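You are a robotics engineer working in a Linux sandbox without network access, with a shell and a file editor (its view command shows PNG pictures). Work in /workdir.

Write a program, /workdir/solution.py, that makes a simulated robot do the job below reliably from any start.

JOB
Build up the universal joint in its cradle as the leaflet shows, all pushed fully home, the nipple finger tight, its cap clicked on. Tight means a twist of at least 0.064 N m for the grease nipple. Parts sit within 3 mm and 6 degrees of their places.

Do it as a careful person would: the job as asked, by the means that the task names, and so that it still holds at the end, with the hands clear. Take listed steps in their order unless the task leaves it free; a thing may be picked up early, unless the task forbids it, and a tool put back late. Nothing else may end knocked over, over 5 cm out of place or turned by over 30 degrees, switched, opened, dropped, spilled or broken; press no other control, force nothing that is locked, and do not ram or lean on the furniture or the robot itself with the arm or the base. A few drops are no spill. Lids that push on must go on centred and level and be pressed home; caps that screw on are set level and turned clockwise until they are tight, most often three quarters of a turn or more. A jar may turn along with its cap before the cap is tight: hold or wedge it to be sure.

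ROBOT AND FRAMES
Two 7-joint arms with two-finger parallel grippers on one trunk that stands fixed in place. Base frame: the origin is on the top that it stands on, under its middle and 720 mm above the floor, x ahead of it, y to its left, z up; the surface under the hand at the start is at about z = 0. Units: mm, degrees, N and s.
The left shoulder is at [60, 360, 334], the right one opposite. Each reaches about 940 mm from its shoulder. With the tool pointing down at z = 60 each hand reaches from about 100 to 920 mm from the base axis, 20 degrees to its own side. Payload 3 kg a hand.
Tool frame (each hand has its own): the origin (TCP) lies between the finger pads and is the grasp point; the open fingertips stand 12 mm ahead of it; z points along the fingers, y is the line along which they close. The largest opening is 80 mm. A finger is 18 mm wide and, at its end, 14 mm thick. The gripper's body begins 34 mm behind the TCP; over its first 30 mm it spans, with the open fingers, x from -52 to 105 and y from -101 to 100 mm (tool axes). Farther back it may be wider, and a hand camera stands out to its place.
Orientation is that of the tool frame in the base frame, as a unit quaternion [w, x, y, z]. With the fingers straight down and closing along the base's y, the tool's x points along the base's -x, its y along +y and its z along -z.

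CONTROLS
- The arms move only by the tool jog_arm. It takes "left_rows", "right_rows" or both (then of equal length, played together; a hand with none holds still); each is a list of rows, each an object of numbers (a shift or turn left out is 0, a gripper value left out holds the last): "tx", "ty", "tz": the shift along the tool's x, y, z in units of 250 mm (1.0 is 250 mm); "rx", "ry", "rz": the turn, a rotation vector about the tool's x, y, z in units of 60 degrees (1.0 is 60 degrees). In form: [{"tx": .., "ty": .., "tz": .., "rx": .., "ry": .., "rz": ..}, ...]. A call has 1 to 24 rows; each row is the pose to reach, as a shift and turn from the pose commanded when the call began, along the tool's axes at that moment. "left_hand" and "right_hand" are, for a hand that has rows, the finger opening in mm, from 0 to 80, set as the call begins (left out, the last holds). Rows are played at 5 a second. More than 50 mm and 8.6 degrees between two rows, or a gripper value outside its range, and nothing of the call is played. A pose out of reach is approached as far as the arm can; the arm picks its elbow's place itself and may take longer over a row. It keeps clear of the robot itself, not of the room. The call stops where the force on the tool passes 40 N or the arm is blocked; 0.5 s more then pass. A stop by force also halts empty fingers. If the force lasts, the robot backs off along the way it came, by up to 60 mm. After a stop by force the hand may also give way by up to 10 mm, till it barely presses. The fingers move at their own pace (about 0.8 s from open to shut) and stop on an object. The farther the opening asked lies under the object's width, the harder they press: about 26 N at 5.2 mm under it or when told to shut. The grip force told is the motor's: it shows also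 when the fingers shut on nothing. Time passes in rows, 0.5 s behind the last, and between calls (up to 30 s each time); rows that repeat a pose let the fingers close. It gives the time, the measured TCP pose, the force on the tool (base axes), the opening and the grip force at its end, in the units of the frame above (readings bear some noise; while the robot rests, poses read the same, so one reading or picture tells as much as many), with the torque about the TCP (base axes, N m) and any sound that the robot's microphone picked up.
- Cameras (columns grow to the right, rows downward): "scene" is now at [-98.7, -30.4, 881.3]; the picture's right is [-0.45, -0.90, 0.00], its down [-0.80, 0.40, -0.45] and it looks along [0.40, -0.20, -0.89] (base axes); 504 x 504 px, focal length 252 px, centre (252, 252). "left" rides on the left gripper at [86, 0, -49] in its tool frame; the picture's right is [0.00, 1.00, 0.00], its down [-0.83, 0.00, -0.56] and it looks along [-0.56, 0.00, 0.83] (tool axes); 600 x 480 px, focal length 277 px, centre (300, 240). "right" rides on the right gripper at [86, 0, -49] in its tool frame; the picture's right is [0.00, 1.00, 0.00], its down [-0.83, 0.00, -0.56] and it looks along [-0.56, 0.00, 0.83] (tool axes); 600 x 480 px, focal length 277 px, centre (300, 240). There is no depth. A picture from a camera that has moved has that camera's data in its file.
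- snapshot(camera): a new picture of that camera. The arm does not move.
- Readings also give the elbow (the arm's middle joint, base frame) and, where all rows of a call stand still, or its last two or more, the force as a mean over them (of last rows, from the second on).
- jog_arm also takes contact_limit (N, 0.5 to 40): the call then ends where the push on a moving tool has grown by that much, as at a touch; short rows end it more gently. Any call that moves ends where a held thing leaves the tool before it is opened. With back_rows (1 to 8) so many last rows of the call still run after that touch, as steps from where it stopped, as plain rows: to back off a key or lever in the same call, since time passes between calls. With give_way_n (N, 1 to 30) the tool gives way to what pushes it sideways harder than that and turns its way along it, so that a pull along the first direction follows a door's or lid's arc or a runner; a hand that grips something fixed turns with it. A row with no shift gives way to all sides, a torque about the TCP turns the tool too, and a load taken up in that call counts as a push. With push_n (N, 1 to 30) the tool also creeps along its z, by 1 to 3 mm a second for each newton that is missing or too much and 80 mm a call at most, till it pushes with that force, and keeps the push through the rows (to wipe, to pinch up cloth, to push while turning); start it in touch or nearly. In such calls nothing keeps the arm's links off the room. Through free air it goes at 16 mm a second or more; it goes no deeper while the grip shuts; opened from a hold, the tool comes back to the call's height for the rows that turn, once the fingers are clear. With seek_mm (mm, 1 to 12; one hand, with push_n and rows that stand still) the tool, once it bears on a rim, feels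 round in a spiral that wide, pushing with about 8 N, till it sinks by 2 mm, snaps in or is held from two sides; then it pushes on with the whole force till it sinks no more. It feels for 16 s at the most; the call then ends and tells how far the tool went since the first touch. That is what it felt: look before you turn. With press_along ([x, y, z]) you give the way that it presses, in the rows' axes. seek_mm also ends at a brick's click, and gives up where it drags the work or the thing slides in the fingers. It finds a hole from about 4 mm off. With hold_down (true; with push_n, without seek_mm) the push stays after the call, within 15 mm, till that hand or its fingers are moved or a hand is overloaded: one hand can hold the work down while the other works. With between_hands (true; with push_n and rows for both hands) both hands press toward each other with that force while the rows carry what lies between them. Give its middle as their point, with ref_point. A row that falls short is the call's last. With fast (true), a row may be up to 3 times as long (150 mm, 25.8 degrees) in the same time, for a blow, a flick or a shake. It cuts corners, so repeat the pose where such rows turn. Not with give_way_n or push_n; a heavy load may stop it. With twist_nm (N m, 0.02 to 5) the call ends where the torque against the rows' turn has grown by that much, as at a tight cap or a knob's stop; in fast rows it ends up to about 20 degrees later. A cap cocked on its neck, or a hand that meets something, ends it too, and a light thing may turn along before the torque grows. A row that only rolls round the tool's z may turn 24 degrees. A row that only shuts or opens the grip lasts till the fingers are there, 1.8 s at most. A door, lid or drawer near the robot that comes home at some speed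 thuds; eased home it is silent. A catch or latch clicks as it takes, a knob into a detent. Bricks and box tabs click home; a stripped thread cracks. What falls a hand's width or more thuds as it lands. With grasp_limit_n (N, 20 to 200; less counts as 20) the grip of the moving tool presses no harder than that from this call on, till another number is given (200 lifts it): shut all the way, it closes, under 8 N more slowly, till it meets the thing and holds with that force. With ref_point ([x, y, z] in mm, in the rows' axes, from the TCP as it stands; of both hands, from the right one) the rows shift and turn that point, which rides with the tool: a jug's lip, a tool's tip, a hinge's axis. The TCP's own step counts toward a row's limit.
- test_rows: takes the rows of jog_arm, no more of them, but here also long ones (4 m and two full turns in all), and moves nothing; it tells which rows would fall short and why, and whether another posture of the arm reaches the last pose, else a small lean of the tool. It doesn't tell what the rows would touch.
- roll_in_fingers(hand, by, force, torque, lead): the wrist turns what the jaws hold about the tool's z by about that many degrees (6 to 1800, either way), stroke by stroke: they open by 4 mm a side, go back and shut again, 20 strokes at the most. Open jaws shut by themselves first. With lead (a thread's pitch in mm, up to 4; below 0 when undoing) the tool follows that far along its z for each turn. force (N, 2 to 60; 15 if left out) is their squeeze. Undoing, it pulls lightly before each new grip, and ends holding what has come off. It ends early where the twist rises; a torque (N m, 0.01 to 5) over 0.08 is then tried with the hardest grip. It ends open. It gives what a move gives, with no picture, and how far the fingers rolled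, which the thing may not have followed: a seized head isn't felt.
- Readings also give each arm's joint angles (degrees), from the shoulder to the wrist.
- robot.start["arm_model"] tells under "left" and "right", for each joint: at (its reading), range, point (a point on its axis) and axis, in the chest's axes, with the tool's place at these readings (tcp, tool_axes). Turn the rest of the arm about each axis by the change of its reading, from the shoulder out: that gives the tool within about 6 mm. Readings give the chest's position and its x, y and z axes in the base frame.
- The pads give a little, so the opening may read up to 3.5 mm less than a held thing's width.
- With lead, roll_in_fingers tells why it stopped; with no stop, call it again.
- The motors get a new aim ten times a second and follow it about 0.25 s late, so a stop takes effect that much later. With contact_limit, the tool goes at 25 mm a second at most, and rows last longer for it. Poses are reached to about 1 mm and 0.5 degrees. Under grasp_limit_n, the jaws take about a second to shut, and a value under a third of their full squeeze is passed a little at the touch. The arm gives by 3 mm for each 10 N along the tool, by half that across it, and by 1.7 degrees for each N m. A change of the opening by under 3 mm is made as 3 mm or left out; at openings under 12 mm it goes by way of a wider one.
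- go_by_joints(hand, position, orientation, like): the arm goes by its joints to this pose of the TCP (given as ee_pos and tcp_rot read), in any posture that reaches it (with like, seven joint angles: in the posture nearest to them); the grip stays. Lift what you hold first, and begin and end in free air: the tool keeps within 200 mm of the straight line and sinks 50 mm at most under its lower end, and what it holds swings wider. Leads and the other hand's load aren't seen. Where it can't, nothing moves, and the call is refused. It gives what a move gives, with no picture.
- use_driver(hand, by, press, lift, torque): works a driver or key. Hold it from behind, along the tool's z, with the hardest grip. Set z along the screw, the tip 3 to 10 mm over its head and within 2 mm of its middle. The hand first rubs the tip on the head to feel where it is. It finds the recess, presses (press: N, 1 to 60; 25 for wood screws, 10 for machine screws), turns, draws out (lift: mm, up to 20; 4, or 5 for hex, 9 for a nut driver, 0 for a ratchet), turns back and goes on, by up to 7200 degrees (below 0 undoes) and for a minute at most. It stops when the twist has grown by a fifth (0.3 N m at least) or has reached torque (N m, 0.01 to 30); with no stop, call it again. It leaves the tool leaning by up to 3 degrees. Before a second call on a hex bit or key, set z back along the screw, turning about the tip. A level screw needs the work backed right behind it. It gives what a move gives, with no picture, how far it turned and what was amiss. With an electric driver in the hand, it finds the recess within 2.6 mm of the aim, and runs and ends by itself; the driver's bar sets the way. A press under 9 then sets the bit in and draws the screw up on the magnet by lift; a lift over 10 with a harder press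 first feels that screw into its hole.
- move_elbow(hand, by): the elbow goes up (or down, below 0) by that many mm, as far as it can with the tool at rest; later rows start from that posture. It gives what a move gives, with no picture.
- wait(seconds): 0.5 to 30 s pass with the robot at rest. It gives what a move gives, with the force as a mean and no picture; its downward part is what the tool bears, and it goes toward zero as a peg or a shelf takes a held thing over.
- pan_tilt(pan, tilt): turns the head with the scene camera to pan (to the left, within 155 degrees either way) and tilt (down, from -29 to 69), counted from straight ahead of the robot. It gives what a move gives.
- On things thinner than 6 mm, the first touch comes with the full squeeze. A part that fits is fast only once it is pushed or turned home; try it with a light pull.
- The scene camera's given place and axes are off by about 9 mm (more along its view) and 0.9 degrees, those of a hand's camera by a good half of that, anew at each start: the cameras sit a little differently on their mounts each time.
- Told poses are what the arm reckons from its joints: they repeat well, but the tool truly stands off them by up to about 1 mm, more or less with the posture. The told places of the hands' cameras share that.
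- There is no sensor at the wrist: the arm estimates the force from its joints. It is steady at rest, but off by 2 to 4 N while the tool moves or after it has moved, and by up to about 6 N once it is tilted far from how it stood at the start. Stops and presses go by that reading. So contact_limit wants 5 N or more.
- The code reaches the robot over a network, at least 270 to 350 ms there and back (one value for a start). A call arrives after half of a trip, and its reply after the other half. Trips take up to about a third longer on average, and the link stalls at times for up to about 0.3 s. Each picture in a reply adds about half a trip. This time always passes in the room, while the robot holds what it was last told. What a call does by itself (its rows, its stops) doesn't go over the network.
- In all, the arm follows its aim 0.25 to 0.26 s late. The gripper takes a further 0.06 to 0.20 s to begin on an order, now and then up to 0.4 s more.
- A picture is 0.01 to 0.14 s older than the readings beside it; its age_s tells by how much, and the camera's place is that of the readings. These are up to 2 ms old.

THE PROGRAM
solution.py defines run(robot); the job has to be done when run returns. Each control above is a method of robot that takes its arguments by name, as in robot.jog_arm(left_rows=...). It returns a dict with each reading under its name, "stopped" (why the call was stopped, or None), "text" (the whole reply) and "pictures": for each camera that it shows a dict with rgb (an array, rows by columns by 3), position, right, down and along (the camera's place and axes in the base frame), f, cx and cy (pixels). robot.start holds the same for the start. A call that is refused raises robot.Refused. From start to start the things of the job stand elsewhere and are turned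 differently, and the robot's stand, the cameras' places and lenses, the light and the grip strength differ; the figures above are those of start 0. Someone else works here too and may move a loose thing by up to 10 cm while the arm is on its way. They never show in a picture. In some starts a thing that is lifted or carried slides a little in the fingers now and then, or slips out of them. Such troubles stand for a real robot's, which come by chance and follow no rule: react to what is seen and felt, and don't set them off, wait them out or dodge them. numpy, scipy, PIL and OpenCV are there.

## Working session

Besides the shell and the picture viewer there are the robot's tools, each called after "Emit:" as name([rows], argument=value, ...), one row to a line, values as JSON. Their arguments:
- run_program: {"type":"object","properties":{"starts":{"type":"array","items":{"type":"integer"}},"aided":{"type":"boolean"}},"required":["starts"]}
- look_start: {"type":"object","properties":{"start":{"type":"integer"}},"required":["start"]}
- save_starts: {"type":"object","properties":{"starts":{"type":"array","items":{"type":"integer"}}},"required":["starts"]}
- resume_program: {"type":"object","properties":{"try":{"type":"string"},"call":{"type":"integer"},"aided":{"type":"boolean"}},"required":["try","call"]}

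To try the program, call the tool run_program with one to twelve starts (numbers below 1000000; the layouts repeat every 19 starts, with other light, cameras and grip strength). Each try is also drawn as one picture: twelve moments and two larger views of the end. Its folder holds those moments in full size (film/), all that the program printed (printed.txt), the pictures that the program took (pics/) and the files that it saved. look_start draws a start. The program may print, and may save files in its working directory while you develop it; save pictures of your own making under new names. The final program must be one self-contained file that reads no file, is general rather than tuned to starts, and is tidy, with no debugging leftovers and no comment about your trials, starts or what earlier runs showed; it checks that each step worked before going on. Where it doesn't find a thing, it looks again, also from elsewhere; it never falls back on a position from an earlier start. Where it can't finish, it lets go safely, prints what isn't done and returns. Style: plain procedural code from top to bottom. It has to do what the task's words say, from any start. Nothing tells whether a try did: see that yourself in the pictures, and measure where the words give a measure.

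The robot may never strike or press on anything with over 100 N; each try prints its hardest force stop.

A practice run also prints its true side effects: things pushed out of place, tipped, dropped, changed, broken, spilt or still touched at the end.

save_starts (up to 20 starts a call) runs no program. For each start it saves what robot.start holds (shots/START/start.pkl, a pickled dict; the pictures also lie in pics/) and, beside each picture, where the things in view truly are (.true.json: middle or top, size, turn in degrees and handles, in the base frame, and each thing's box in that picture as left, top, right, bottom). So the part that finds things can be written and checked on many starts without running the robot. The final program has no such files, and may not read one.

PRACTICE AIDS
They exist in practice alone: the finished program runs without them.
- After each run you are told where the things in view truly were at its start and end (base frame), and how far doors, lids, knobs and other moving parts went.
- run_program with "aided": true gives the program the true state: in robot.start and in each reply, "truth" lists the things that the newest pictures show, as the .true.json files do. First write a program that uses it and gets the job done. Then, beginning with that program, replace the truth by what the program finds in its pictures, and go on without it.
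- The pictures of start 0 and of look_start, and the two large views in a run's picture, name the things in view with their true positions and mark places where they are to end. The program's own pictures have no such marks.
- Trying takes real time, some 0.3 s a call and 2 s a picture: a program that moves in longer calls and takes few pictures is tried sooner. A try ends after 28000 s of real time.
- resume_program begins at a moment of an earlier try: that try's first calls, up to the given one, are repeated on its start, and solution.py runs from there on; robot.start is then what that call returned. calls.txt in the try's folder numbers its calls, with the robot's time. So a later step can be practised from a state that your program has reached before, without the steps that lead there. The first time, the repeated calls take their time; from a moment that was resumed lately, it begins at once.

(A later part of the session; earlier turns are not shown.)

```bash
cd /workdir; wc -l src/*; cat src/10_geometry.py src/20_arm.py src/30_room.py src/40_motion.py
```

```text
   75 src/10_geometry.py
  127 src/20_arm.py
  120 src/30_room.py
  232 src/40_motion.py
  220 src/50_vision.py
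   78 src/55_models.py
  129 src/60_finding.py
  110 src/65_measuring.py
  140 src/70_grips.py
  271 src/80_steps.py
   45 src/90_run.py
   32 src/dev_helpers.py
 1579 total
"""Builds up the universal joint: dust rings, seals, needle cups, grease nipple, dust cap.

Lengths are in mm and angles in degrees. A pose is a pair (position, rotation matrix) in the base frame.
"""
import itertools

import cv2
import numpy as np
from scipy.optimize import least_squares
from scipy.spatial.transform import Rotation

X, Y, Z = np.eye(3)
HANDS = ("left", "right")
STATE = {}


# ---------------------------------------------------------------- geometry

def unit(v):
    v = np.asarray(v, float)
    return v / np.maximum(np.linalg.norm(v, axis=-1, keepdims=True), 1e-9)


def length(v):
    return np.linalg.norm(v, axis=-1)


def turn(vector):
    """Rotation matrices of rotation vectors."""
    return Rotation.from_rotvec(np.asarray(vector, float), degrees=True).as_matrix()


def turn_vector(matrix):
    return Rotation.from_matrix(matrix).as_rotvec(degrees=True)


def about(axis, angles):
    """Rotation matrices about one of the coordinate axes."""
    return turn(np.multiply.outer(angles, axis))


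def swing(a, b):
    """The smallest rotation that takes direction a to direction b."""
    normal = np.cross(unit(a), unit(b))
    return turn(unit(normal) * np.degrees(np.arctan2(length(normal), unit(a) @ unit(b))))


def angle_between(a, b):
    return np.degrees(np.arccos(np.clip(unit(a) @ unit(b), -1, 1)))


def compose(a, b):
    return a[0] + a[1] @ b[0], a[1] @ b[1]


def inverse(a):
    return -a[1].T @ a[0], a[1].T


def shifted(pose, by):
    return pose[0] + by, pose[1]


def place(pose, points):
    return pose[0] + np.asarray(points, float) @ pose[1].T


def moved(cylinders, pose):
    return [(place(pose, centre), pose[1] @ axis, *sizes) for centre, axis, *sizes in cylinders]


def spun(pose, angle):
    """A pose turned about its own z."""
    return pose[0], pose[1] @ about(Z, angle)


# ---------------------------------------------------------------- the arms

# The left arm is reckoned as the mirror image of the right one.
MIRROR = {"left": np.diag([1.0, -1.0, 1.0]), "right": np.eye(3)}
DOWN = np.diag([-1.0, 1.0, -1.0])
UPPER_ARM = np.array([82.5, 0.0, 316.0])
FOREARM = np.array([-82.5, 0.0, 384.0])
WRIST_TO_TCP = np.array([88.0, 0.0, -207.0])
LIMITS = np.array([[-164, 164], [-99, 99], [-164, 164], [6, 174], [-164, 164], [-33, 179], [-209, 119]], float)
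PARKED = {"left": np.array([-10, -20, 0, 125, 0, 75, -10.0]), "right": np.array([15, -45, 0, 110, 0, 115, 0.0])}
FINGERTIP = 12.0
PAD_HALF_WIDTH = 8.6

# Balls (x, y, z, radius) that fill the links, each in its own frame.
SHOULDER_BALLS = [(0, -65, 0, 60), (0, 0, 0, 60), (0, 65, 0, 60)]
UPPER_BALLS = [(0, 0, 70, 58), (0, 0, 140, 58), (0, 0, 210, 58), (82, -55, 316, 58), (82, 55, 316, 58)]
FOREARM_BALLS = [(-82, 0, 100, 58), (-82, 0, 170, 56), (-82, 0, 240, 50)]
WRIST_BALLS = [(0, y, z, 48) for y in (-60, 60) for z in (-80, 0)]
FLANGE_BALLS = [(88, 0, z, 45) for z in (40, 0, -40, -80)]
HAND_BALLS = ([(x, y, -46, 12) for x in (-12, 12) for y in np.linspace(-90, 90, 19)]
              + [(0, y, -74, 29) for y in np.linspace(-75, 75, 7)]
              + [(92, 0, -72, 22), (55, 0, -80, 20), (-38, 0, -66, 20), (0, -62, -122, 26), (0, 62, -122, 26)])


def finger_balls(opening):
    pads = [(x, y, z, 3) for x in (-6, 0, 6) for y in (3, 11.4) for z in (9, 3, -3)]
    shanks = [(0, 13, -14, 10), (0, 17, -26, 11)]
    return np.array([(x, side * (y + opening / 2), z, r) for side in (-1, 1) for x, y, z, r in pads + shanks])


def link_frames(hand, joints):
    """Origins and axes of shoulder, upper arm, forearm, wrist, flange and tool for many postures."""
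    q = np.atleast_2d(joints)
    shoulder = np.tile(STATE["shoulder"][hand] @ MIRROR[hand], (len(q), 1))
    r1 = about(Z, q[:, 0])
    r3 = r1 @ about(Y, q[:, 1]) @ about(Z, q[:, 2])
    r4 = r3 @ about(Y, q[:, 3])
    r5 = r4 @ about(Z, q[:, 4])
    r6 = r5 @ about(Y, q[:, 5] - 180)
    elbow = shoulder + r3 @ UPPER_ARM
    wrist = elbow + r4 @ FOREARM
    frames = [(shoulder, r1), (shoulder, r3), (elbow, r4), (wrist, r5), (wrist, r6),
              (wrist + r6 @ WRIST_TO_TCP, r6 @ about(Z, -q[:, 6]) @ DOWN)]
    return [(p @ MIRROR[hand], MIRROR[hand] @ r @ MIRROR[hand]) for p, r in frames]


def tool_at(hand, joints):
    position, axes = link_frames(hand, joints)[-1]
    return position[0], axes[0]


def postures(hand, pose):
    """The joint angles that reach a tool pose, sampled along the last joint."""
    mirror = MIRROR[hand]
    q7 = np.arange(LIMITS[6, 0], LIMITS[6, 1], 2.5)
    r6 = mirror @ pose[1] @ mirror @ DOWN @ about(Z, q7)
    wrist = mirror @ (pose[0] - STATE["shoulder"][hand]) - r6 @ WRIST_TO_TCP
    upper, fore = length(UPPER_ARM), length(FOREARM)
    cosine = (upper ** 2 + fore ** 2 - length(wrist) ** 2) / (2 * upper * fore)
    q4 = 180 - np.degrees(np.arccos(np.clip(cosine, -1, 1))) + angle_between(UPPER_ARM, FOREARM)
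    from_forearm = about(Y, -q4) @ UPPER_ARM + FOREARM
    from_flange = np.einsum("nji,nj->ni", r6, wrist)
    sine = from_flange[:, 1] / from_forearm[:, 0]
    possible = (abs(cosine) < 1) & (abs(sine) < 1)
    roll = np.degrees(np.arcsin(np.clip(sine, -1, 1)))
    found = []
    for q5 in (-roll, roll % 360 - 180):
        from_wrist = np.einsum("nji,nj->ni", about(Z, q5), from_forearm)
        bend = np.degrees(np.arctan2(from_wrist[:, 0], from_wrist[:, 2])
                          - np.arctan2(from_flange[:, 0], from_flange[:, 2]))
        r3 = r6 @ about(Y, -bend) @ about(Z, -q5) @ about(Y, -q4)
        for sign in (1, -1):
            shoulder = np.degrees([np.arctan2(sign * r3[:, 1, 2], sign * r3[:, 0, 2]),
                                   sign * np.arccos(np.clip(r3[:, 2, 2], -1, 1)),
                                   np.arctan2(sign * r3[:, 2, 1], -sign * r3[:, 2, 0])])
            found.append(np.c_[shoulder.T, q4, q5, bend % 360 - 180, q7][possible])
    found = np.vstack(found)
    return found[joint_room(found) > 2]


def joint_room(joints):
    """Degrees left to the nearest joint limit or to the stretched elbow."""
    room = np.minimum(joints - LIMITS[:, 0], LIMITS[:, 1] - joints).min(axis=-1)
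    return np.minimum(room, joints[..., 3] - 38)


def balls_of(frames, groups):
    """Centres (postures, balls, 3) and radii of groups of balls that ride on these frames."""
    groups = [np.array(group, float) for group in groups]
    centres = [p[:, None] + group[:, :3] @ r.transpose(0, 2, 1) for (p, r), group in zip(frames, groups)]
    return np.concatenate(centres, axis=1), np.concatenate([group[:, 3] for group in groups])


def ball_gap(a, b):
    """The smallest gap between two sets of balls, for each posture."""
    p, q = a[0].astype(np.float32), b[0].astype(np.float32)
    square = (p * p).sum(-1)[:, :, None] + (q * q).sum(-1)[:, None] - 2 * p @ q.transpose(0, 2, 1)
    return (np.sqrt(abs(square)) - np.add.outer(a[1], b[1], dtype=np.float32)).min(axis=(1, 2))


def cylinder_gap(balls, cylinders):
    """The smallest gap between balls and cylinders (centre, axis, half length, radius), for each posture."""
    centre, axis, half, radius = (np.array(column, float) for column in zip(*cylinders))
    along = balls[0] @ axis.T - (centre * axis).sum(1)
    square = (balls[0] ** 2).sum(-1)[..., None] - 2 * balls[0] @ centre.T + (centre ** 2).sum(1)
    axial, radial = abs(along) - half, np.sqrt(np.maximum(square - along ** 2, 0)) - radius
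    gap = np.hypot(np.maximum(axial, 0), np.maximum(radial, 0)) + np.minimum(np.maximum(axial, radial), 0)
    return (gap - balls[1][:, None]).min(axis=(1, 2))


def robot_gap(hand, frames, other_joints):
    """How clear an arm is of itself, the bases, the mast and the other arm."""
    links = [SHOULDER_BALLS, UPPER_BALLS, FOREARM_BALLS, WRIST_BALLS, FLANGE_BALLS, HAND_BALLS[::3] + HAND_BALLS[-5:]]
    fixed = [((-60, 0, 450), Z, 450, 60)]
    for x, y, z in STATE["shoulder"].values():
        fixed += [((x, y, z - 100), Z, 100, 55), ((x, y, z - 260), Z, 74, 78)]
    outer = balls_of(frames[2:], links[2:])
    other = balls_of(link_frames(other_hand(hand), other_joints), links)
    return np.min([cylinder_gap(outer, fixed),
                   ball_gap(balls_of(frames[3:], links[3:]), balls_of(frames[:2], links[:2])),
                   ball_gap(balls_of(frames[1:], links[1:]), other)], axis=0)


def other_hand(hand):
    return HANDS[hand == "left"]


# ---------------------------------------------------------------- the kit

# The kit's frame lies in the middle of the cross: z up, x the way that the closed ends of the cups face.
BOARD_TOP = -79.0
BOARD_THICKNESS = 15.0
BOARD_CORNERS = np.array([[-120.0, -264.0], [160.0, 256.0]])
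JOURNALS = np.array([-X, Y, X, -Y])
JOURNAL_END = 64.0
JOURNAL_RADIUS = 11.0
CROSS_TOP = 17.0
PINS = [((x, y, -5), Z, 13, 3) for x in (-19.5, 19.5) for y in (-19.5, 19.5)]
CROSS_CYLINDERS = ([((0, 0, -76), Z, 3, 42), ((0, 0, -45), Z, 28, 28), ((0, 0, 0), Z, CROSS_TOP, 22)] + PINS
                   + [((0, 0, 0), axis, half, radius) for axis in (X, Y) for half, radius in ((64, 11), (31, 15))])

# For each kind of part: its radius, half its length, its width between the fingers, and how far from the middle
# of the cross it sits when home.
RADIUS = {"dust ring": 18.0, "seal": 17.5, "cup": 19.0, "nipple": 8.5, "cap": 7.0}
HALF = {"dust ring": 2.5, "seal": 3.0, "cup": 13.5, "nipple": 13.0, "cap": 7.0}
WIDTH = {"dust ring": 5.0, "seal": 6.0, "cup": 38.0, "nipple": 15.0, "cap": 14.0}
HOME = {"dust ring": 33.5, "seal": 39.0, "cup": 55.5, "nipple": 23.0, "cap": 33.0}
RINGS = ("dust ring", "seal")
HOLDERS = {"dust ring": [(x, 149.0, -61.0) for x in (99.0, 41.0, -17.0, -75.0)],
           "seal": [(x, 229.0, -61.5) for x in (99.0, 41.0, -17.0, -75.0)],
           "cup": [(x, y, -60.0) for x in (20.0, -65.0) for y in (-229.0, -149.0)],
           "nipple": [(105.0, -150.0, -61.0)]}

# A part is a dict: its kind, what it is "on" (the kit, the cross, a hand, or None if that is not known), its pose
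# there, where it last rested, the axes of the cross that are its goal and its seat for now, whether it is fast (tight or
# clicked on), and whether it is home. A part's z is its own axis, which points away from the cross once fitted.


def upright(axis):
    """Axes with z along a direction and x as far up as can be."""
    side = unit(np.cross(axis, Z)) if abs(axis[2]) < 0.99 else unit(np.cross(axis, X))
    return np.column_stack([np.cross(side, axis), side, axis])


def new_part(kind, pose):
    return {"kind": kind, "on": pose and "kit", "pose": pose, "rest": pose, "goal": None, "seat": None,
            "misses": 0, "fast": False, "home": False}


def list_parts():
    """All parts in the order of the leaflet."""
    return [new_part(kind, (np.array(centre), about(Z, 30) if kind == "nipple" else upright(X)))
            for kind, centres in HOLDERS.items() for centre in centres] + [new_part("cap", None)]


def frame_of(name):
    return tool_pose(name) if name in HANDS else STATE[name]


def pose_of(part):
    return compose(frame_of(part["on"]), part["pose"])


def note_pose(part, on, pose):
    part.update(on=on, pose=compose(inverse(frame_of(on)), pose))


def parts_on(*names):
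    return [part for part in STATE["parts"] if part["on"] in names]


def others(parts, without):
    return [part for part in parts if not any(part is gone for gone in without)]


def obstacles(without=()):
    """The cross, the holders and the parts, as cylinders."""
    slots = [((x, y, BOARD_TOP), Y, 20, 8.5) for x, y, _ in HOLDERS["dust ring"] + HOLDERS["seal"]]
    frames = [wall for x, y, _ in HOLDERS["cup"] for side in (-1, 1)
              for wall in (((x, y + side * 18.5, BOARD_TOP + 5), X, 19.5, 2.5),
                           ((x + side * 17, y, BOARD_TOP + 6), Y, 20.5, 3))]
    stands = [((x, y, BOARD_TOP), Z, 13, 14) for x, y, _ in HOLDERS["nipple"]]
    things = moved(CROSS_CYLINDERS, STATE["cross"]) + moved(slots + frames + stands, STATE["kit"])
    for part in others(parts_on("kit", "cross"), without):
        things += moved([((0, 0, 0), Z, HALF[part["kind"]], RADIUS[part["kind"]])], pose_of(part))
    return things


def off_board(points):
    """How far points lie beside the board."""
    flat = place(inverse(STATE["kit"]), points)[..., :2]
    return length(flat - np.clip(flat, *BOARD_CORNERS))


def board_gap(balls):
    """The gap to the board and the table."""
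    above = balls[0][..., 2] - STATE["kit"][0][2] - BOARD_TOP
    return (np.minimum(np.hypot(off_board(balls[0]), np.maximum(above, 0)), above + BOARD_THICKNESS) - balls[1]).min()


def ground_gap(balls, clutter):
    """The gap to the board and to whatever may stand round it, the higher the farther off."""
    height = STATE["kit"][0][2] + BOARD_TOP + np.clip(1.3 * (off_board(balls[0]) - 25), 0, clutter)
    return (balls[0][..., 2] - balls[1] - height).min(axis=1)


def grasp_gap(poses, openings, things):
    """How clear the hand is of these things and of the ground in these poses; below zero it would touch."""
    frame = [tuple(np.array(column) for column in zip(*poses))]
    body = balls_of(frame, [HAND_BALLS])
    fingers = balls_of(frame, [np.vstack([finger_balls(opening) for opening in openings])])
    if min(cylinder_gap(fingers, things).min(), board_gap(fingers)) < 0:
        return -1.0
    return min(cylinder_gap(body, things).min(), ground_gap(body, 15).min()) - 3


def travel_slack(hand, joints, things):
    """For many postures, how much more room there is than travelling needs: to the kit, and to the robot."""
    frames = link_frames(hand, joints)
    load = [(*part["pose"][0], 22) for part in parts_on(hand)]
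    tool = np.vstack([HAND_BALLS, finger_balls(reading(hand, "opening"))[::2]] + load)
    balls = balls_of(frames[3:], [WRIST_BALLS, FLANGE_BALLS, tool])
    reach = 800 - length(frames[-1][0][:, :2] - STATE["kit"][0][:2] * 0.5)
    room = np.min([cylinder_gap(balls, things), ground_gap(balls, 265), reach], axis=0)
    return np.c_[room - 30, robot_gap(hand, frames, reading(other_hand(hand), "joint angles")) - 40]



# ---------------------------------------------------------------- moving

def reading(hand, name):
    return np.array(STATE["readings"][f"{hand}_{name}"], float)


def tool_pose(hand):
    w, x, y, z = reading(hand, "tcp_rot")
    return reading(hand, "ee_pos"), Rotation.from_quat([x, y, z, w]).as_matrix()


def aimed_pose(hand):
    """The pose that the arm was last told to hold; rows count from there."""
    return STATE["aim"].get(hand) or tool_pose(hand)


def note_reply(hand, reply, aim=None):
    """Keeps the readings after a move, and tells whether it reached its aim. Notices a part that has slipped out."""
    STATE["readings"] = reply
    STATE["heard"] += str(reply.get("heard", ""))
    reached = aim is not None and not reply["stopped"] and length(tool_pose(hand)[0] - aim[0]) < 6
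    STATE["aim"][hand] = aim if reached else None
    for part in parts_on(hand):
        if reading(hand, "opening") < WIDTH[part["kind"]] - 3.5:
            print(f"The {part['kind']} has slipped out of the fingers.")
            part["on"] = None
    return reached


def rows_to(hand, poses):
    rows = []
    for pose in poses:
        shift, axes = compose(inverse(aimed_pose(hand)), pose)
        values = np.r_[shift / 250, turn_vector(axes) / 60]
        rows.append(dict(zip(("tx", "ty", "tz", "rx", "ry", "rz"), values.tolist())))
    return rows


def line(start, end, step):
    spin = turn_vector(end[1] @ start[1].T)
    count = int(max(length(end[0] - start[0]) / step, length(spin) / 8)) + 1
    return [(start[0] + (end[0] - start[0]) * k, turn(spin * k) @ start[1]) for k in np.arange(1, count + 1) / count]


def jog(robot, hand, poses, opening=None, **options):
    """Plays poses as rows. Tells whether the last one was reached."""
    if opening is not None:
        options[f"{hand}_hand"] = float(opening)
    reply = robot.jog_arm(**{f"{hand}_rows": rows_to(hand, poses)}, **options)
    reached = note_reply(hand, reply, poses[-1])
    debug('jog', hand, reply, poses[-1])  # DEV
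    return reached


def move(robot, hand, *legs, opening=None, **options):
    """Moves the tool along straight legs (pose, mm per row). Tells whether it got to the end."""
    poses = [aimed_pose(hand)]
    for pose, step in legs:
        poses += line(poses[-1], pose, step)
    return all(jog(robot, hand, poses[k:k + 24], opening, **options) for k in range(1, len(poses), 24))


def settle(robot, hand, tolerance):
    """Makes up for what the tool stands off its aim."""
    aim = aimed_pose(hand)
    for _ in range(2):
        if length(tool_pose(hand)[0] - aim[0]) > tolerance:
            STATE["aim"][hand] = None
            move(robot, hand, (aim, 5))


def set_fingers(robot, hand, opening):
    jog(robot, hand, [aimed_pose(hand)] * 3, opening)
    return float(reading(hand, "opening"))


def go_by_joints(robot, hand, joints):
    position, axes = tool_at(hand, joints)
    x, y, z, w = Rotation.from_matrix(axes).as_quat().tolist()
    try:
        reply = robot.go_by_joints(hand=hand, position=position.tolist(), orientation=[w, x, y, z],
                                   like=joints.tolist())
    except robot.Refused as e:  # DEV
        print('   refused', joints.round(), e)  # DEV
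        return False  # DEV
    except robot.Refused:
        return False
    reached = note_reply(hand, reply, (position, axes))
    debug('goq', hand, reply, (position, axes), joints)  # DEV
    return reached and abs(reading(hand, "joint angles") - joints).max() < 25


def hops(hand, start, goal):
    """Splits a move of the joints into hops in which the tool keeps near a straight line."""
    path = link_frames(hand, np.linspace(start, goal, 9))[-1][0]
    if abs(goal - start).max() < 100 and length(path - np.linspace(path[0], path[-1], 9)).max() < 35:
        return [goal]
    return hops(hand, start, (start + goal) / 2) + hops(hand, (start + goal) / 2, goal)


def find_route(hand, start, goal, seed):
    """Postures that lead from start to goal with room to spare, or None."""
    ends, things = np.array([start, goal]), obstacles()
    at_ends = travel_slack(hand, ends, things) - 2

    def free(a, b):
        joints = np.linspace(a, b, int(abs(b - a).max() / 2.5) + 2)
        needed = (at_ends + 0.3 * length(joints[:, None] - ends)[..., None]).min(axis=1)
        return (travel_slack(hand, joints, things) >= np.minimum(needed, 0)).all()

    def walk_back(node):
        return [node[0]] + (walk_back(node[1]) if node[1] else [])

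    random = np.random.default_rng(seed)
    trees = [[(start, None)], [(goal, None)]]
    path = [start, goal] if seed == 0 and free(start, goal) else None
    for count in range(1500):
        if path:
            break
        side = count % 2
        aim = start + (goal - start) * random.random() + random.normal(0, min(5 + count / 6, 60), 7)
        aim = np.clip(aim, LIMITS[:, 0] + 4, LIMITS[:, 1] - 4)
        near = min(trees[side], key=lambda node: length(node[0] - aim))
        new = near[0] + (aim - near[0]) * min(1, 60 / length(aim - near[0]))
        if free(near[0], new):
            trees[side].append((new, near))
            across = min(trees[1 - side], key=lambda node: length(node[0] - new))
            if free(new, across[0]):
                path = (walk_back(trees[side][-1])[::-1] + walk_back(across))[::1 - 2 * side]
    if path is None:
        return None
    route, at = [], 0
    while at < len(path) - 1:
        ahead = next(k for k in range(len(path) - 1, at, -1) if k == at + 1 or free(path[at], path[k]))
        route += hops(hand, path[at], path[ahead])
        at = ahead
    return route


def travel(robot, hand, joints):
    """Takes an arm to a posture through free air. Tells whether it got there with what it held."""
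    load = len(parts_on(hand))
    for seed in range(3):
        route = find_route(hand, reading(hand, "joint angles"), joints, seed)
        if route is None:
            return False
        if all(go_by_joints(robot, hand, waypoint) and len(parts_on(hand)) == load for waypoint in route):
            return True
        if len(parts_on(hand)) < load:
            return False
    return False


def park(robot, hand):
    return abs(reading(hand, "joint angles") - PARKED[hand]).max() < 10 or travel(robot, hand, PARKED[hand])


def backed(pose, by):
    return shifted(pose, -by * pose[1][:, 2])


# ---------------------------------------------------------------- choosing how to reach
# A stroke is a list of tool poses: the arm travels to the first by its joints and goes on by rows.
# An option is (merit, hand, stroke, posture to begin in); a merit is about 1 at best.

def ease(hand, joints):
    """1 where a posture leaves plenty of room, 0 or less where it leaves none."""
    gap = robot_gap(hand, link_frames(hand, joints), PARKED[other_hand(hand)])
    return np.minimum(np.minimum((gap - 20) / 30, (joint_room(joints) - 3) / 15), 1)


def effort(a, b):
    """The merit that a move between two postures costs."""
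    return abs(a - b).max() / 900


def ways_to_play(hand, stroke):
    """Clearly different postures in which to begin a stroke, as (merit, posture), the best first."""
    chain = [postures(hand, stroke[0])[::2]]
    for pose in stroke[1:]:
        ahead = postures(hand, pose) if len(chain[0]) else []
        if not len(ahead):
            return []
        steps = length(chain[-1][:, None] - ahead)
        chain = [joints[steps.min(axis=1) < 70] for joints in chain + [ahead[steps.argmin(axis=1)]]]
    if not len(chain[0]):
        return []
    first, least = chain[0], ease(hand, np.vstack(chain)).reshape(len(chain), -1).min(axis=0)
    merit = least - abs(first[:, [1, 2, 4]]).sum(axis=1) / 1000
    ways = []
    for k in np.argsort(-merit):
        if least[k] > 0 and len(ways) < 3 and all(length(first[k] - way[1]) > 60 for way in ways):
            ways.append((merit[k], first[k]))
    return ways


def ranked(hand, strokes, openings, without=()):
    """The options that a hand has to play one of these strokes, the best first."""
    options, things = [], obstacles(without)
    for stroke in strokes:
        gap = grasp_gap(stroke, openings, things)
        if gap > 0:
            cost = max(0, 1 - gap / 8) / 2 + angle_between(stroke[0][1][:, 2], -Z) / 150
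            options += [(merit - cost, hand, stroke, posture) for merit, posture in ways_to_play(hand, stroke)]
    return sorted(options, key=lambda option: -option[0])


def begin_best(robot, options):
    """Takes a hand to the start of the best stroke that the robot can play. Gives hand and stroke, or None twice."""
    def worth(option):
        merit, hand, stroke, posture = option
        aims = {**PARKED, hand: posture}
        repeats = sum(length(stroke[1][0] - tried[0]) < 15 and length(turn_vector(stroke[1][1] @ tried[1].T)) < 12
                      for tried in STATE["tried"])
        return merit - 0.3 * repeats - sum(effort(reading(arm, "joint angles"), aims[arm]) for arm in HANDS)

    load = len(parts_on(*HANDS))
    for _ in range(5):
        if not options or len(parts_on(*HANDS)) < load:
            break
        merit, hand, stroke, posture = max(options, key=worth)
        print(f'   begin {hand} merit {merit:.2f} at', stroke[1][0].round(1), 'z', stroke[1][1][:, 2].round(2), 'x', stroke[1][1][:, 0].round(2))  # DEV
        if park(robot, other_hand(hand)) and travel(robot, hand, posture):
            text = robot.test_rows(**{f"{hand}_rows": rows_to(hand, stroke)})["text"]
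            STATE["tried"].append(stroke[1])
            if "short" not in text:
                return hand, stroke
            print('   stroke refused', posture.round(), text)  # DEV
        options = [option for option in options if option[1] != hand or length(option[3] - posture) > 25]
    return None, None
```

```bash
cd /workdir; cat src/50_vision.py src/55_models.py src/60_finding.py
```

```text
# ---------------------------------------------------------------- seeing
# Things are modelled as tubes (centre, axis, half length, outer radius, inner radius), a tube of no length
# being a rim. They are found by laying the rims and the sides of the tubes on the edges in a picture.

NOMINAL_MOUNT = (np.array([86.0, 0.0, -49.3]), about(Y, -34.2) @ about(Z, 90))

# Edges of a finger in the tool frame, y counted from the face of its pad.
FINGER_EDGES = np.array([[(8.6, 9.5, -4), (8.6, 9.5, 9)], [(8.6, 2, 10), (8.6, 12, 10)],
                         [(8.6, 1.5, -5), (8.6, 8, -5)], [(-8.6, 1.5, -5), (-8.6, 7, -5)]])
FINGER_HULLS = ([(x, y, z) for x in (-9, 9) for y in (0, 14.5) for z in (-5, 10.5)],
                [(x, y, z) for x in (-10.5, 10.5) for y, z in ((9, -5), (15, -5), (28, -20), (8, -34), (28, -34))])


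def told_camera(picture):
    axes = np.array([picture["right"], picture["down"], picture["along"]], float).T
    return np.array(picture["position"], float), Rotation.from_matrix(axes).as_matrix()


def view_of(camera, picture):
    view = {"camera": camera, "tool": told_camera(picture), "focal": picture["f"],
            "middle": np.array([picture["cx"], picture["cy"]]) - 0.5,
            "image": cv2.GaussianBlur(np.asarray(picture["rgb"], np.float32), (0, 0), 0.6)}
    if camera in HANDS:
        view["tool"] = shifted(compose(view["tool"], inverse(NOMINAL_MOUNT)), -STATE["told offset"][camera])
        view["opening"] = float(reading(camera, "opening"))
    return view


def take_view(robot, camera):
    view = view_of(camera, robot.snapshot(camera=camera)["pictures"][camera])
    keep(view)  # DEV
    return view


def camera_of(view):
    return compose(view["tool"], STATE["mount"][view["camera"]])


def project(view, points):
    local = place(inverse(camera_of(view)), points)
    return local[..., :2] / np.maximum(local[..., 2:], 1.0) * view["focal"] + view["middle"]


def sample(image, pixels):
    """Values of an image at an array of pixels; black outside it."""
    flat = np.clip(pixels.reshape(-1, 2), -9, 9999).astype(np.float32)
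    grid = np.resize(flat, (len(flat) // 1000 + 1, 1000, 2))
    values = cv2.remap(image, grid, None, cv2.INTER_LINEAR).reshape(-1, image.shape[2])
    return values[:len(flat)].reshape(pixels.shape[:-1] + image.shape[2:])


def in_sight(view, pixels):
    """Which pixels lie in the picture and clear of the fingers."""
    if "clear" not in view:
        clear = np.zeros(view["image"].shape[:2], np.uint8)
        clear[3:-3, 3:-3] = 1
        for side, hull in itertools.product((-1, 1), FINGER_HULLS):
            corners = place(view["tool"], (np.array(hull) + Y * view["opening"] / 2) * [1, side, 1])
            cv2.fillConvexPoly(clear, cv2.convexHull(project(view, corners).round().astype(np.int32)), 0)
        view["clear"] = cv2.erode(clear, np.ones((3, 3), np.uint8)).astype(np.float32)[..., None]
    return sample(view["clear"], pixels)[..., 0] > 0.9


def hidden(points, eye, tubes):
    """Which points cannot be seen from the eye for these tubes."""
    centre, axis, half, outer, inner = (np.array(column, float) for column in zip(*tubes))
    start, ray = points[:, None] - centre, (eye - points)[:, None]
    along, rate = (start * axis).sum(-1), (ray * axis).sum(-1) + 1e-9
    ends = (np.multiply.outer([-1, 1], np.maximum(half - 0.1, 0))[:, None] - along) / rate
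    first, last = np.maximum(ends.min(axis=0), 0), np.minimum(ends.max(axis=0), 1)
    start, ray = start - along[..., None] * axis, ray - rate[..., None] * axis
    nearest = np.clip(-(start * ray).sum(-1) / ((ray * ray).sum(-1) + 1e-9), first, last)
    radii = [length(start + ray * t[..., None]) for t in (nearest, first, last)]
    return ((first < last) & (radii[0] < outer - 0.1) & (np.maximum(radii[1], radii[2]) > inner + 0.1)).any(axis=1)


def outline(view, tubes, cover=()):
    """Points and directions of what can be seen of the rims and of the sides of the tubes."""
    eye = camera_of(view)[0]
    points, tangents = [np.zeros((0, 3))], [np.zeros((0, 3))]
    for centre, axis, half, radius, _ in tubes:
        sideways = eye - centre - axis * ((eye - centre) @ axis) + 1e-6
        near, side = unit(sideways), unit(np.cross(axis, sideways))
        spacing = max(length(eye - centre) / 90, 0.8)
        if half == 0:
            angles = np.linspace(0, 2 * np.pi, 2 * int(np.pi * radius / spacing) + 8, endpoint=False)
            radial = np.outer(np.cos(angles), near) + np.outer(np.sin(angles), side)
            points.append(centre + radius * radial)
            tangents.append(np.cross(axis, radial))
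        elif length(sideways) > radius:
            cosine = radius / length(sideways)
            run = np.outer(np.linspace(0.8 - half, half - 0.8, int(2 * half / spacing) + 2), axis)
            for sine in (-np.sqrt(1 - cosine ** 2), np.sqrt(1 - cosine ** 2)):
                points.append(centre + run + radius * (cosine * near + sine * side))
                tangents.append(np.tile(axis, (len(run), 1)))
    points, tangents = np.vstack(points), np.vstack(tangents)
    seen = in_sight(view, project(view, points)) & ~hidden(points, eye, list(tubes) + list(cover))
    return points[seen], tangents[seen]


def silhouette(view, tubes, cover=()):
    """Points that show inside the shape of a part, and points that show just round it."""
    eye, centre = camera_of(view)[0], np.mean([piece[0] for piece in tubes], axis=0)
    size = max(length(middle - centre) + np.hypot(half, outer) for middle, _, half, outer, _ in tubes) + 5
    points = place((centre, upright(unit(centre - eye))), grid((size, size, 0), size / 14))
    points = points[in_sight(view, project(view, points))]
    inside, near, around = (hidden(2 * points - eye, eye, [(middle, axis, half + by, outer + by, inner and inner - by)
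                                                           for middle, axis, half, outer, inner in tubes if half])
                            for by in (-0.3, 1.5, 5))
    if cover:
        inside &= ~hidden(points + unit(eye - centre) * (size - 5) * 0.8, eye, cover)
    return points[inside], points[around & ~near]


def normals_of(view, points, tangents):
    return unit(project(view, points + 0.1 * tangents) - project(view, points))[..., ::-1] * [1, -1]


def find_edges(view, points, tangents, reach):
    """For each point, the best edge across its line within reach: its pixel, its normal and a weight."""
    pixels, normals = project(view, points), normals_of(view, points, tangents)
    across = np.arange(-reach - 1, reach + 1.01, 0.5)
    comb = pixels[:, None] + across[:, None] * normals[:, None]
    profile = sum(sample(view["image"], comb + k * normals[:, None, ::-1] * [1, -1]) for k in (-1.5, 0, 1.5)) / 3
    slope = length(profile[:, 2:] - profile[:, :-2])
    before, at, after = slope[:, :-2], slope[:, 1:-1], slope[:, 2:]
    score = np.where((at > before) & (at >= after), np.sqrt(at) * np.exp(-(across[2:-2] / reach) ** 2), 0)
    best = np.arange(len(points)), score.argmax(axis=1)
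    offset = across[2:-2][best[1]] + 0.25 * (before - after)[best] / np.minimum((before - 2 * at + after)[best], -1e-6)
    weight = np.where(score[best] > 0, np.clip(at[best] / 15, 0, 1), 0)
    return pixels + np.clip(offset, -reach, reach)[:, None] * normals, normals, weight


def misfit(view, points, edges):
    return ((project(view, points) - edges[0]) * edges[1]).sum(axis=1) * edges[2]


def support(view, tubes, cover=()):
    """The share of the visible outline that lies on edges; 0 if hardly any of it is visible."""
    points, tangents = outline(view, tubes, cover)
    if len(points) < 5:
        return 0.0
    pixels, _, weight = find_edges(view, points, tangents, 2.5)
    return float(np.mean((length(pixels - project(view, points)) < 1.2) * np.clip(weight * 2.5 - 0.5, 0, 1)))


def edge_scores(view, points, tangents, blur):
    """For many sets of points, how strongly edges run through them in the directions of the tangents."""
    if blur not in view:
        gx, gy = (cv2.Sobel(view["image"], cv2.CV_32F, *order) / 8 for order in ((1, 0), (0, 1)))
        xx, yy, xy = (gx * gx).sum(-1), (gy * gy).sum(-1), (gx * gy).sum(-1)
        field = np.dstack([xx - yy, 2 * xy]) / (xx + yy + 30)[..., None]
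        view[blur] = cv2.GaussianBlur(field, (0, 0), blur)
    normals = normals_of(view, points, tangents)
    doubled = np.stack([normals[..., 0] ** 2 - normals[..., 1] ** 2, 2 * normals[..., 0] * normals[..., 1]], axis=-1)
    return (sample(view[blur], project(view, points)) * doubled).sum(axis=-1).mean(axis=-1)


def grid(spans, step):
    """All offsets within these spans."""
    return np.array(list(itertools.product(*(np.arange(-(span // step), span // step + 1) * step for span in spans))))


def search_pose(view, tubes, poses, shifts, cover=(), blur=1.0, reluctance=0.0, kind=None):
    """Tries each pose of a model at all shifts. Gives the one that matches the picture best, and its score.

    With the kind of a part, its colour counts as well as its outline.
    """
    best, best_score = poses[0], -1.0
    for pose in poses:
        points, tangents = outline(view, moved(tubes, pose), cover)
        if len(points) >= 8:
            thin = len(points) // 200 + 1
            scores = edge_scores(view, points[::thin] + shifts[:, None], tangents[::thin], blur)
            scores -= reluctance * (length(shifts) + length(turn_vector(pose[1] @ poses[0][1].T)) / 4)
            if kind in COLOUR:
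                scores += 0.5 * colour_contrast(view, kind, pose, cover, shifts)
            if scores.max() > best_score:
                best, best_score = shifted(pose, shifts[scores.argmax()]), scores.max()
    return best, best_score


def nudged(pose, change):
    return compose(pose, (change[:3], turn(change[3:])))


def fit_pose(views, tubes, pose, spread, cover=(), reaches=(4, 2.5, 1.5), prior=None):
    """Refines the pose of a model. Spread tells how far it may shift and turn from the prior, in its own axes."""
    prior = prior or pose
    shift, axes = compose(inverse(prior), pose)
    change = np.r_[shift, turn_vector(axes)]
    for reach in reaches:
        pose = nudged(prior, change)
        found = []
        for view in views:
            points, tangents = outline(view, moved(tubes, pose), cover)
            if len(points):
                found.append((view, place(inverse(pose), points), find_edges(view, points, tangents, reach)))

        def residuals(trial):
            errors = np.concatenate([[0]] + [misfit(view, place(nudged(prior, trial), local), edges)
                                             for view, local, edges in found])
            return np.r_[softened(errors, reach / 4), trial / spread]

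        change = least_squares(residuals, change, max_nfev=6).x
    return nudged(prior, change)


def softened(errors, scale):
    """Residuals in which far edges count for little."""
    return np.sign(errors) * scale * np.sqrt(np.log1p((errors / scale) ** 2))


def finger_outline(view):
    ends = FINGER_EDGES + Y * view["opening"] / 2
    points = np.vstack([np.linspace(a, b, 10) * [1, side, 1] for side in (-1, 1) for a, b in ends])
    tangents = np.vstack([np.tile(unit(b - a), (10, 1)) for side in (-1, 1) for a, b in ends])
    return place(view["tool"], points), tangents @ view["tool"][1].T


# ---------------------------------------------------------------- what things look like

def rims(*pairs):
    return [(Z * z, Z, 0, radius, 0) for z, radius in pairs]


def tube(low, high, outer, inner=0):
    return [(Z * (low + high) / 2, Z, (high - low) / 2, outer, inner)]


def ring(half, outer, inner):
    return tube(-half, half, outer, inner) + rims(*itertools.product((-half, half), (outer, inner)))


JOURNAL_TUBES = tube(9.5, 30.5, 15) + tube(30.5, 61.5, 11) + rims((30.5, 15), (30.5, 11), (61.5, 11), (64, 9.2))
CROSS_TUBES = (rims((CROSS_TOP, 18), (CROSS_TOP, 6.6))
               + [piece for axis in JOURNALS for piece in moved(JOURNAL_TUBES, (np.zeros(3), upright(axis)))])
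CROSS_BODY = (tube(-15, 15, 19) + tube(-12, 12, 21) + tube(-7, 7, 23.5) + [(*pin, 0) for pin in PINS]
              + [(axis * 62.7, axis, 1.3, 9.2, 0) for axis in JOURNALS])
CRADLE_TUBES = rims((BOARD_TOP + 6, 42))
PART_TUBES = {"dust ring": ring(2.5, 18, 11.3),
              "seal": ring(3, 17.5, 11.3),
              "cup": tube(-12.7, 12.7, 19) + rims((-13.5, 18.2), (-13.5, 14.3), (-12.7, 19), (9, 19), (13.5, 18.2)),
              "nipple": (tube(-12.5, -5, 5.8) + tube(-5, 2.5, 7.3) + tube(3, 12.5, 2.4)
                         + rims((-13, 5.8), (3, 7.15), (3, 4.2), (9.9, 3.4), (13, 2.4))),
              "cap": tube(-7, 4.8, 7) + tube(4.8, 7, 5.6) + rims((-7, 7.1), (4.8, 7.1), (7, 5.6))}

# Weights of red, green and blue that bring out a colour.
TINTS = {"red": (1.0, -1.5, 0.0), "blue": (-1.0, 0.0, 1.0), "yellow": (0.0, 1.0, -1.0)}
COLOUR = {"dust ring": "yellow", "seal": "red", "nipple": "yellow", "cap": "yellow"}
TINT_RANGE = {"yellow": (0.09, 0.19), "red": (-0.05, 0.15)}


def tint(view, colour, points):
    """How much of a colour the picture shows at these points."""
    if colour not in view:
        view[colour] = (view["image"] @ np.float32(TINTS[colour]) / (view["image"].sum(axis=-1) + 30))[..., None]
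    return sample(view[colour], project(view, points))[..., 0]


def colour_contrast(view, kind, pose, cover=(), shifts=np.zeros((1, 3))):
    """For each shift of a part, by how much (up to 1) it has more of its colour than what lies round it."""
    shares = []
    for points in silhouette(view, moved(PART_TUBES[kind], pose), cover):
        tints = tint(view, COLOUR[kind], points[::len(points) // 80 + 1] + shifts[:, None]) if len(points) else [[0]]
        shares.append(np.interp(tints, TINT_RANGE[COLOUR[kind]], (0, 1)).mean(axis=1))
    return shares[0] - shares[1]


def is_seen(view, kind, pose, cover=()):
    """Whether a picture shows a part in this pose, by its outline and its colour."""
    share = support(view, moved(PART_TUBES[kind], pose), cover)
    contrast = colour_contrast(view, kind, pose, cover)[0] if kind in COLOUR else 1
    print(f'      support {share:.2f} contrast {contrast:.2f}')  # DEV
    shown(view, moved(PART_TUBES[kind], pose), cover)  # DEV
    return share > 0.4 and contrast > 0.25


def circle(radius, count):
    return about(Z, np.arange(count) * 360 / count) @ (X * radius)


def tubes_of(parts):
    return [piece for part in parts for piece in moved(PART_TUBES[part["kind"]], pose_of(part))]


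def cross_model():
    """The cross and the parts that are home on it, in its own frame."""
    fitted = [part for part in parts_on("cross") if part["home"]]
    return CROSS_TUBES + moved(tubes_of(fitted), inverse(STATE["cross"]))


def cross_cover():
    """What else may hide the edges of the cross."""
    loose = [part for part in parts_on("cross", *HANDS) if not part["home"]]
    return moved(CROSS_BODY, STATE["cross"]) + tubes_of(loose)


# ---------------------------------------------------------------- finding the kit

def spot_kit(view):
    """A rough pose of the kit, from the blue foot of its cradle and its row of red seals; None if they do not show."""
    spots = grid((500, 800, 0), 6) + [550, 0, BOARD_THICKNESS - BOARD_TOP]
    foot = spots[:, None] + Z * (BOARD_TOP + 6)
    blue = tint(view, "blue", foot + circle(28, 8)).mean(axis=1) - tint(view, "blue", foot + circle(58, 8)).mean(axis=1)
    best = np.argsort(-blue)[:300]
    turns = about(Z, np.arange(0, 360, 1.5))
    seals = np.array(HOLDERS["seal"]) + Z * 7
    row = np.vstack([seals, (seals[1:] + seals[:-1]) / 2])
    red = tint(view, "red", spots[best, None, None] + row @ turns.transpose(0, 2, 1))
    stripes = np.sort(red[..., :4])[..., 1:].mean(axis=-1) - red[..., 4:].mean(axis=-1)
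    score = stripes + np.minimum(blue[best, None], 0.12) * 2
    spot, yaw = np.unravel_index(score.argmax(), score.shape)
    print('spot_kit', spots[best[spot]], yaw * 1.5, blue[best[spot]], stripes[spot, yaw])  # DEV
    if blue[best[spot]] > 0.05 and stripes[spot, yaw] > 0.12:
        return spots[best[spot]], turns[yaw]
    return None


def look_from_above(robot, hands, targets, openings=itertools.repeat(None)):
    """Pictures of (point, distance) targets, all taken with the tool turned the same, handy way."""
    options = []
    for hand, yaw, pitch, lean in itertools.product(hands, range(0, 360, 30), (10, 34, 52), (-25, 0, 25)):
        axes = about(Z, yaw) @ DOWN @ about(X, lean) @ about(Y, pitch)
        eye, sight = compose((np.zeros(3), axes), STATE["mount"][hand])
        stroke = [(point - sight @ [0, -0.08 * distance, distance] - eye, axes) for point, distance in targets]
        bonus = angle_between(axes[:, 2], -Z) / 150 - angle_between(sight[:, 2], -Z) / 120
        options += [(merit + bonus, *rest) for merit, *rest in ranked(hand, [stroke[:1] + stroke], [80])]
    hand, stroke = begin_best(robot, options)
    views = []
    for pose, opening in zip(stroke[1:] if hand else [], openings):
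        if pose is not stroke[0] or opening is not None:
            move(robot, hand, (pose, 25), (pose, 25), (pose, 25), opening=opening)
        views.append(take_view(robot, hand))
    return views


def fit_mount(views, cross_views, reaches):
    """Corrects where a camera sits on its hand, from its pictures of the fingers and of the cross."""
    hand, cross = views[0]["camera"], STATE["cross"]
    shift, axes = compose(inverse(NOMINAL_MOUNT), STATE["mount"][hand])
    change = np.r_[shift, turn_vector(axes), np.zeros(6)]
    spread = np.array([6, 6, 6, 0.4, 0.4, 0.4, 9, 9, 5, 0.1, 0.1, 5])

    def adopt(trial):
        STATE["mount"][hand], STATE["cross"] = nudged(NOMINAL_MOUNT, trial[:6]), nudged(cross, trial[6:])

    for reach in reaches:
        fingers = [(view, finger_outline(view)[0], find_edges(view, *finger_outline(view), reach)) for view in views]
        crosses = []
        for view in cross_views:
            view.pop("clear", None)
            points, tangents = outline(view, moved(CROSS_TUBES, STATE["cross"]), cross_cover())
            crosses.append((view, place(inverse(STATE["cross"]), points), find_edges(view, points, tangents, reach)))

        def residuals(trial):
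            adopt(trial)
            errors = [misfit(view, points, edges) for view, points, edges in fingers]
            errors += [misfit(view, place(STATE["cross"], local), edges) for view, local, edges in crosses]
            return np.r_[softened(np.concatenate(errors), reach / 4), trial / spread]

        change = least_squares(residuals, change, max_nfev=8).x
        adopt(change)
    print('   mount', hand, change.round(2))  # DEV


def search_cross(view, span):
    """Looks for the cross up to this far from where it was thought to be."""
    turned = [spun(STATE["cross"], yaw) for yaw in sorted(range(-span // 4, span // 4 + 1, 3), key=abs)]
    STATE["cross"] = search_pose(view, cross_model() + CRADLE_TUBES, turned, grid((span, span, 0), 3), blur=2.0)[0]


def calibrate(robot, hand):
    """Measures the camera's place on the hand, and the pose of the cross. Gives an overview, or None if it fails."""
    centre, own_side = STATE["cross"][0], -Y @ MIRROR[hand]
    targets = [(centre + own_side * 70, 350), (centre, 250), (centre + X * 45, 200), (centre - own_side * 35, 185)]
    views = look_from_above(robot, [hand], targets, (80, 55, 20, 70))
    if not views:
        return None
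    STATE["mount"][hand] = NOMINAL_MOUNT
    shifts, scores = grid((15, 15, 15), 1.5), 0
    for view in views:
        points, tangents = finger_outline(view)
        scores = scores + edge_scores(view, points - (shifts @ view["tool"][1].T)[:, None], tangents, 1.5)
    STATE["mount"][hand] = shifted(NOMINAL_MOUNT, shifts[scores.argmax()])
    fit_mount(views, [], (5, 3))
    search_cross(views[1], 60)
    fit_mount(views, views, (6, 4, 2.5, 1.5))
    # Each arm is a little off in its own way, so the kit is put halfway between what the two have measured.
    STATE["kit"] = (STATE["cross"][0] + (STATE["cross"][0] if hand == "right" else centre)) / 2, STATE["cross"][1]
    supports = [support(view, moved(CROSS_TUBES, STATE["cross"]), cross_cover()) for view in views]
    print('   calibrated', hand, STATE["cross"][0].round(2), turn_vector(STATE["cross"][1]).round(2), np.round(supports, 2))  # DEV
    return views[0] if min(supports) > 0.4 else None


def find_kit(robot):
    """Finds the kit with the head's camera and measures it with those of both hands. Gives their overviews."""
    for pan in (None, 0, -35, 35, -15):
        if pan is None:
            view = view_of("scene", robot.start["pictures"]["scene"])
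        else:
            STATE["readings"] = robot.pan_tilt(pan=pan, tilt=60)
            view = take_view(robot, "scene")
        STATE["kit"] = STATE["cross"] = spot_kit(view)
        if STATE["kit"] is not None:
            overviews = list(itertools.takewhile(bool, (calibrate(robot, hand) for hand in HANDS[::-1])))
            if len(overviews) == len(HANDS):
                return overviews
    return []


def spot_cap(view):
    """Small yellow spots on and round the board that no known part explains, as (score, pose), the best first."""
    spots = place(STATE["kit"], grid((300, 400, 0), 2.5) + [20, 0, BOARD_TOP + HALF["cap"]])
    spots = spots[off_board(spots) < 130]
    spots[off_board(spots) > 0, 2] -= BOARD_THICKNESS
    eye, axes = camera_of(view)
    inside, outside = (tint(view, "yellow", spots[:, None] + circle(radius, 8) @ axes.T) for radius in (3.5, 14))
    scores = (np.sort(inside)[:, 2] - np.sort(outside)[:, -2]) * in_sight(view, project(view, spots))
    known = [(centre, axis, half + 4, radius + 4, 0) for centre, axis, half, radius in obstacles()]
    found = []
    for k in np.argsort(-scores)[:400]:
        if scores[k] > 0.03 and all(length(spots[k] - pose[0]) > 20 for _, pose in found):
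            found.append((scores[k], (spots[k], np.eye(3))))
    print('   spot_cap', [(round(float(score), 3), pose[0].round().tolist(), bool(hidden(pose[0][None], eye, known)[0])) for score, pose in found[:6]])  # DEV
    return [(score, pose) for score, pose in found if not hidden(pose[0][None], eye, known)[0]]
```

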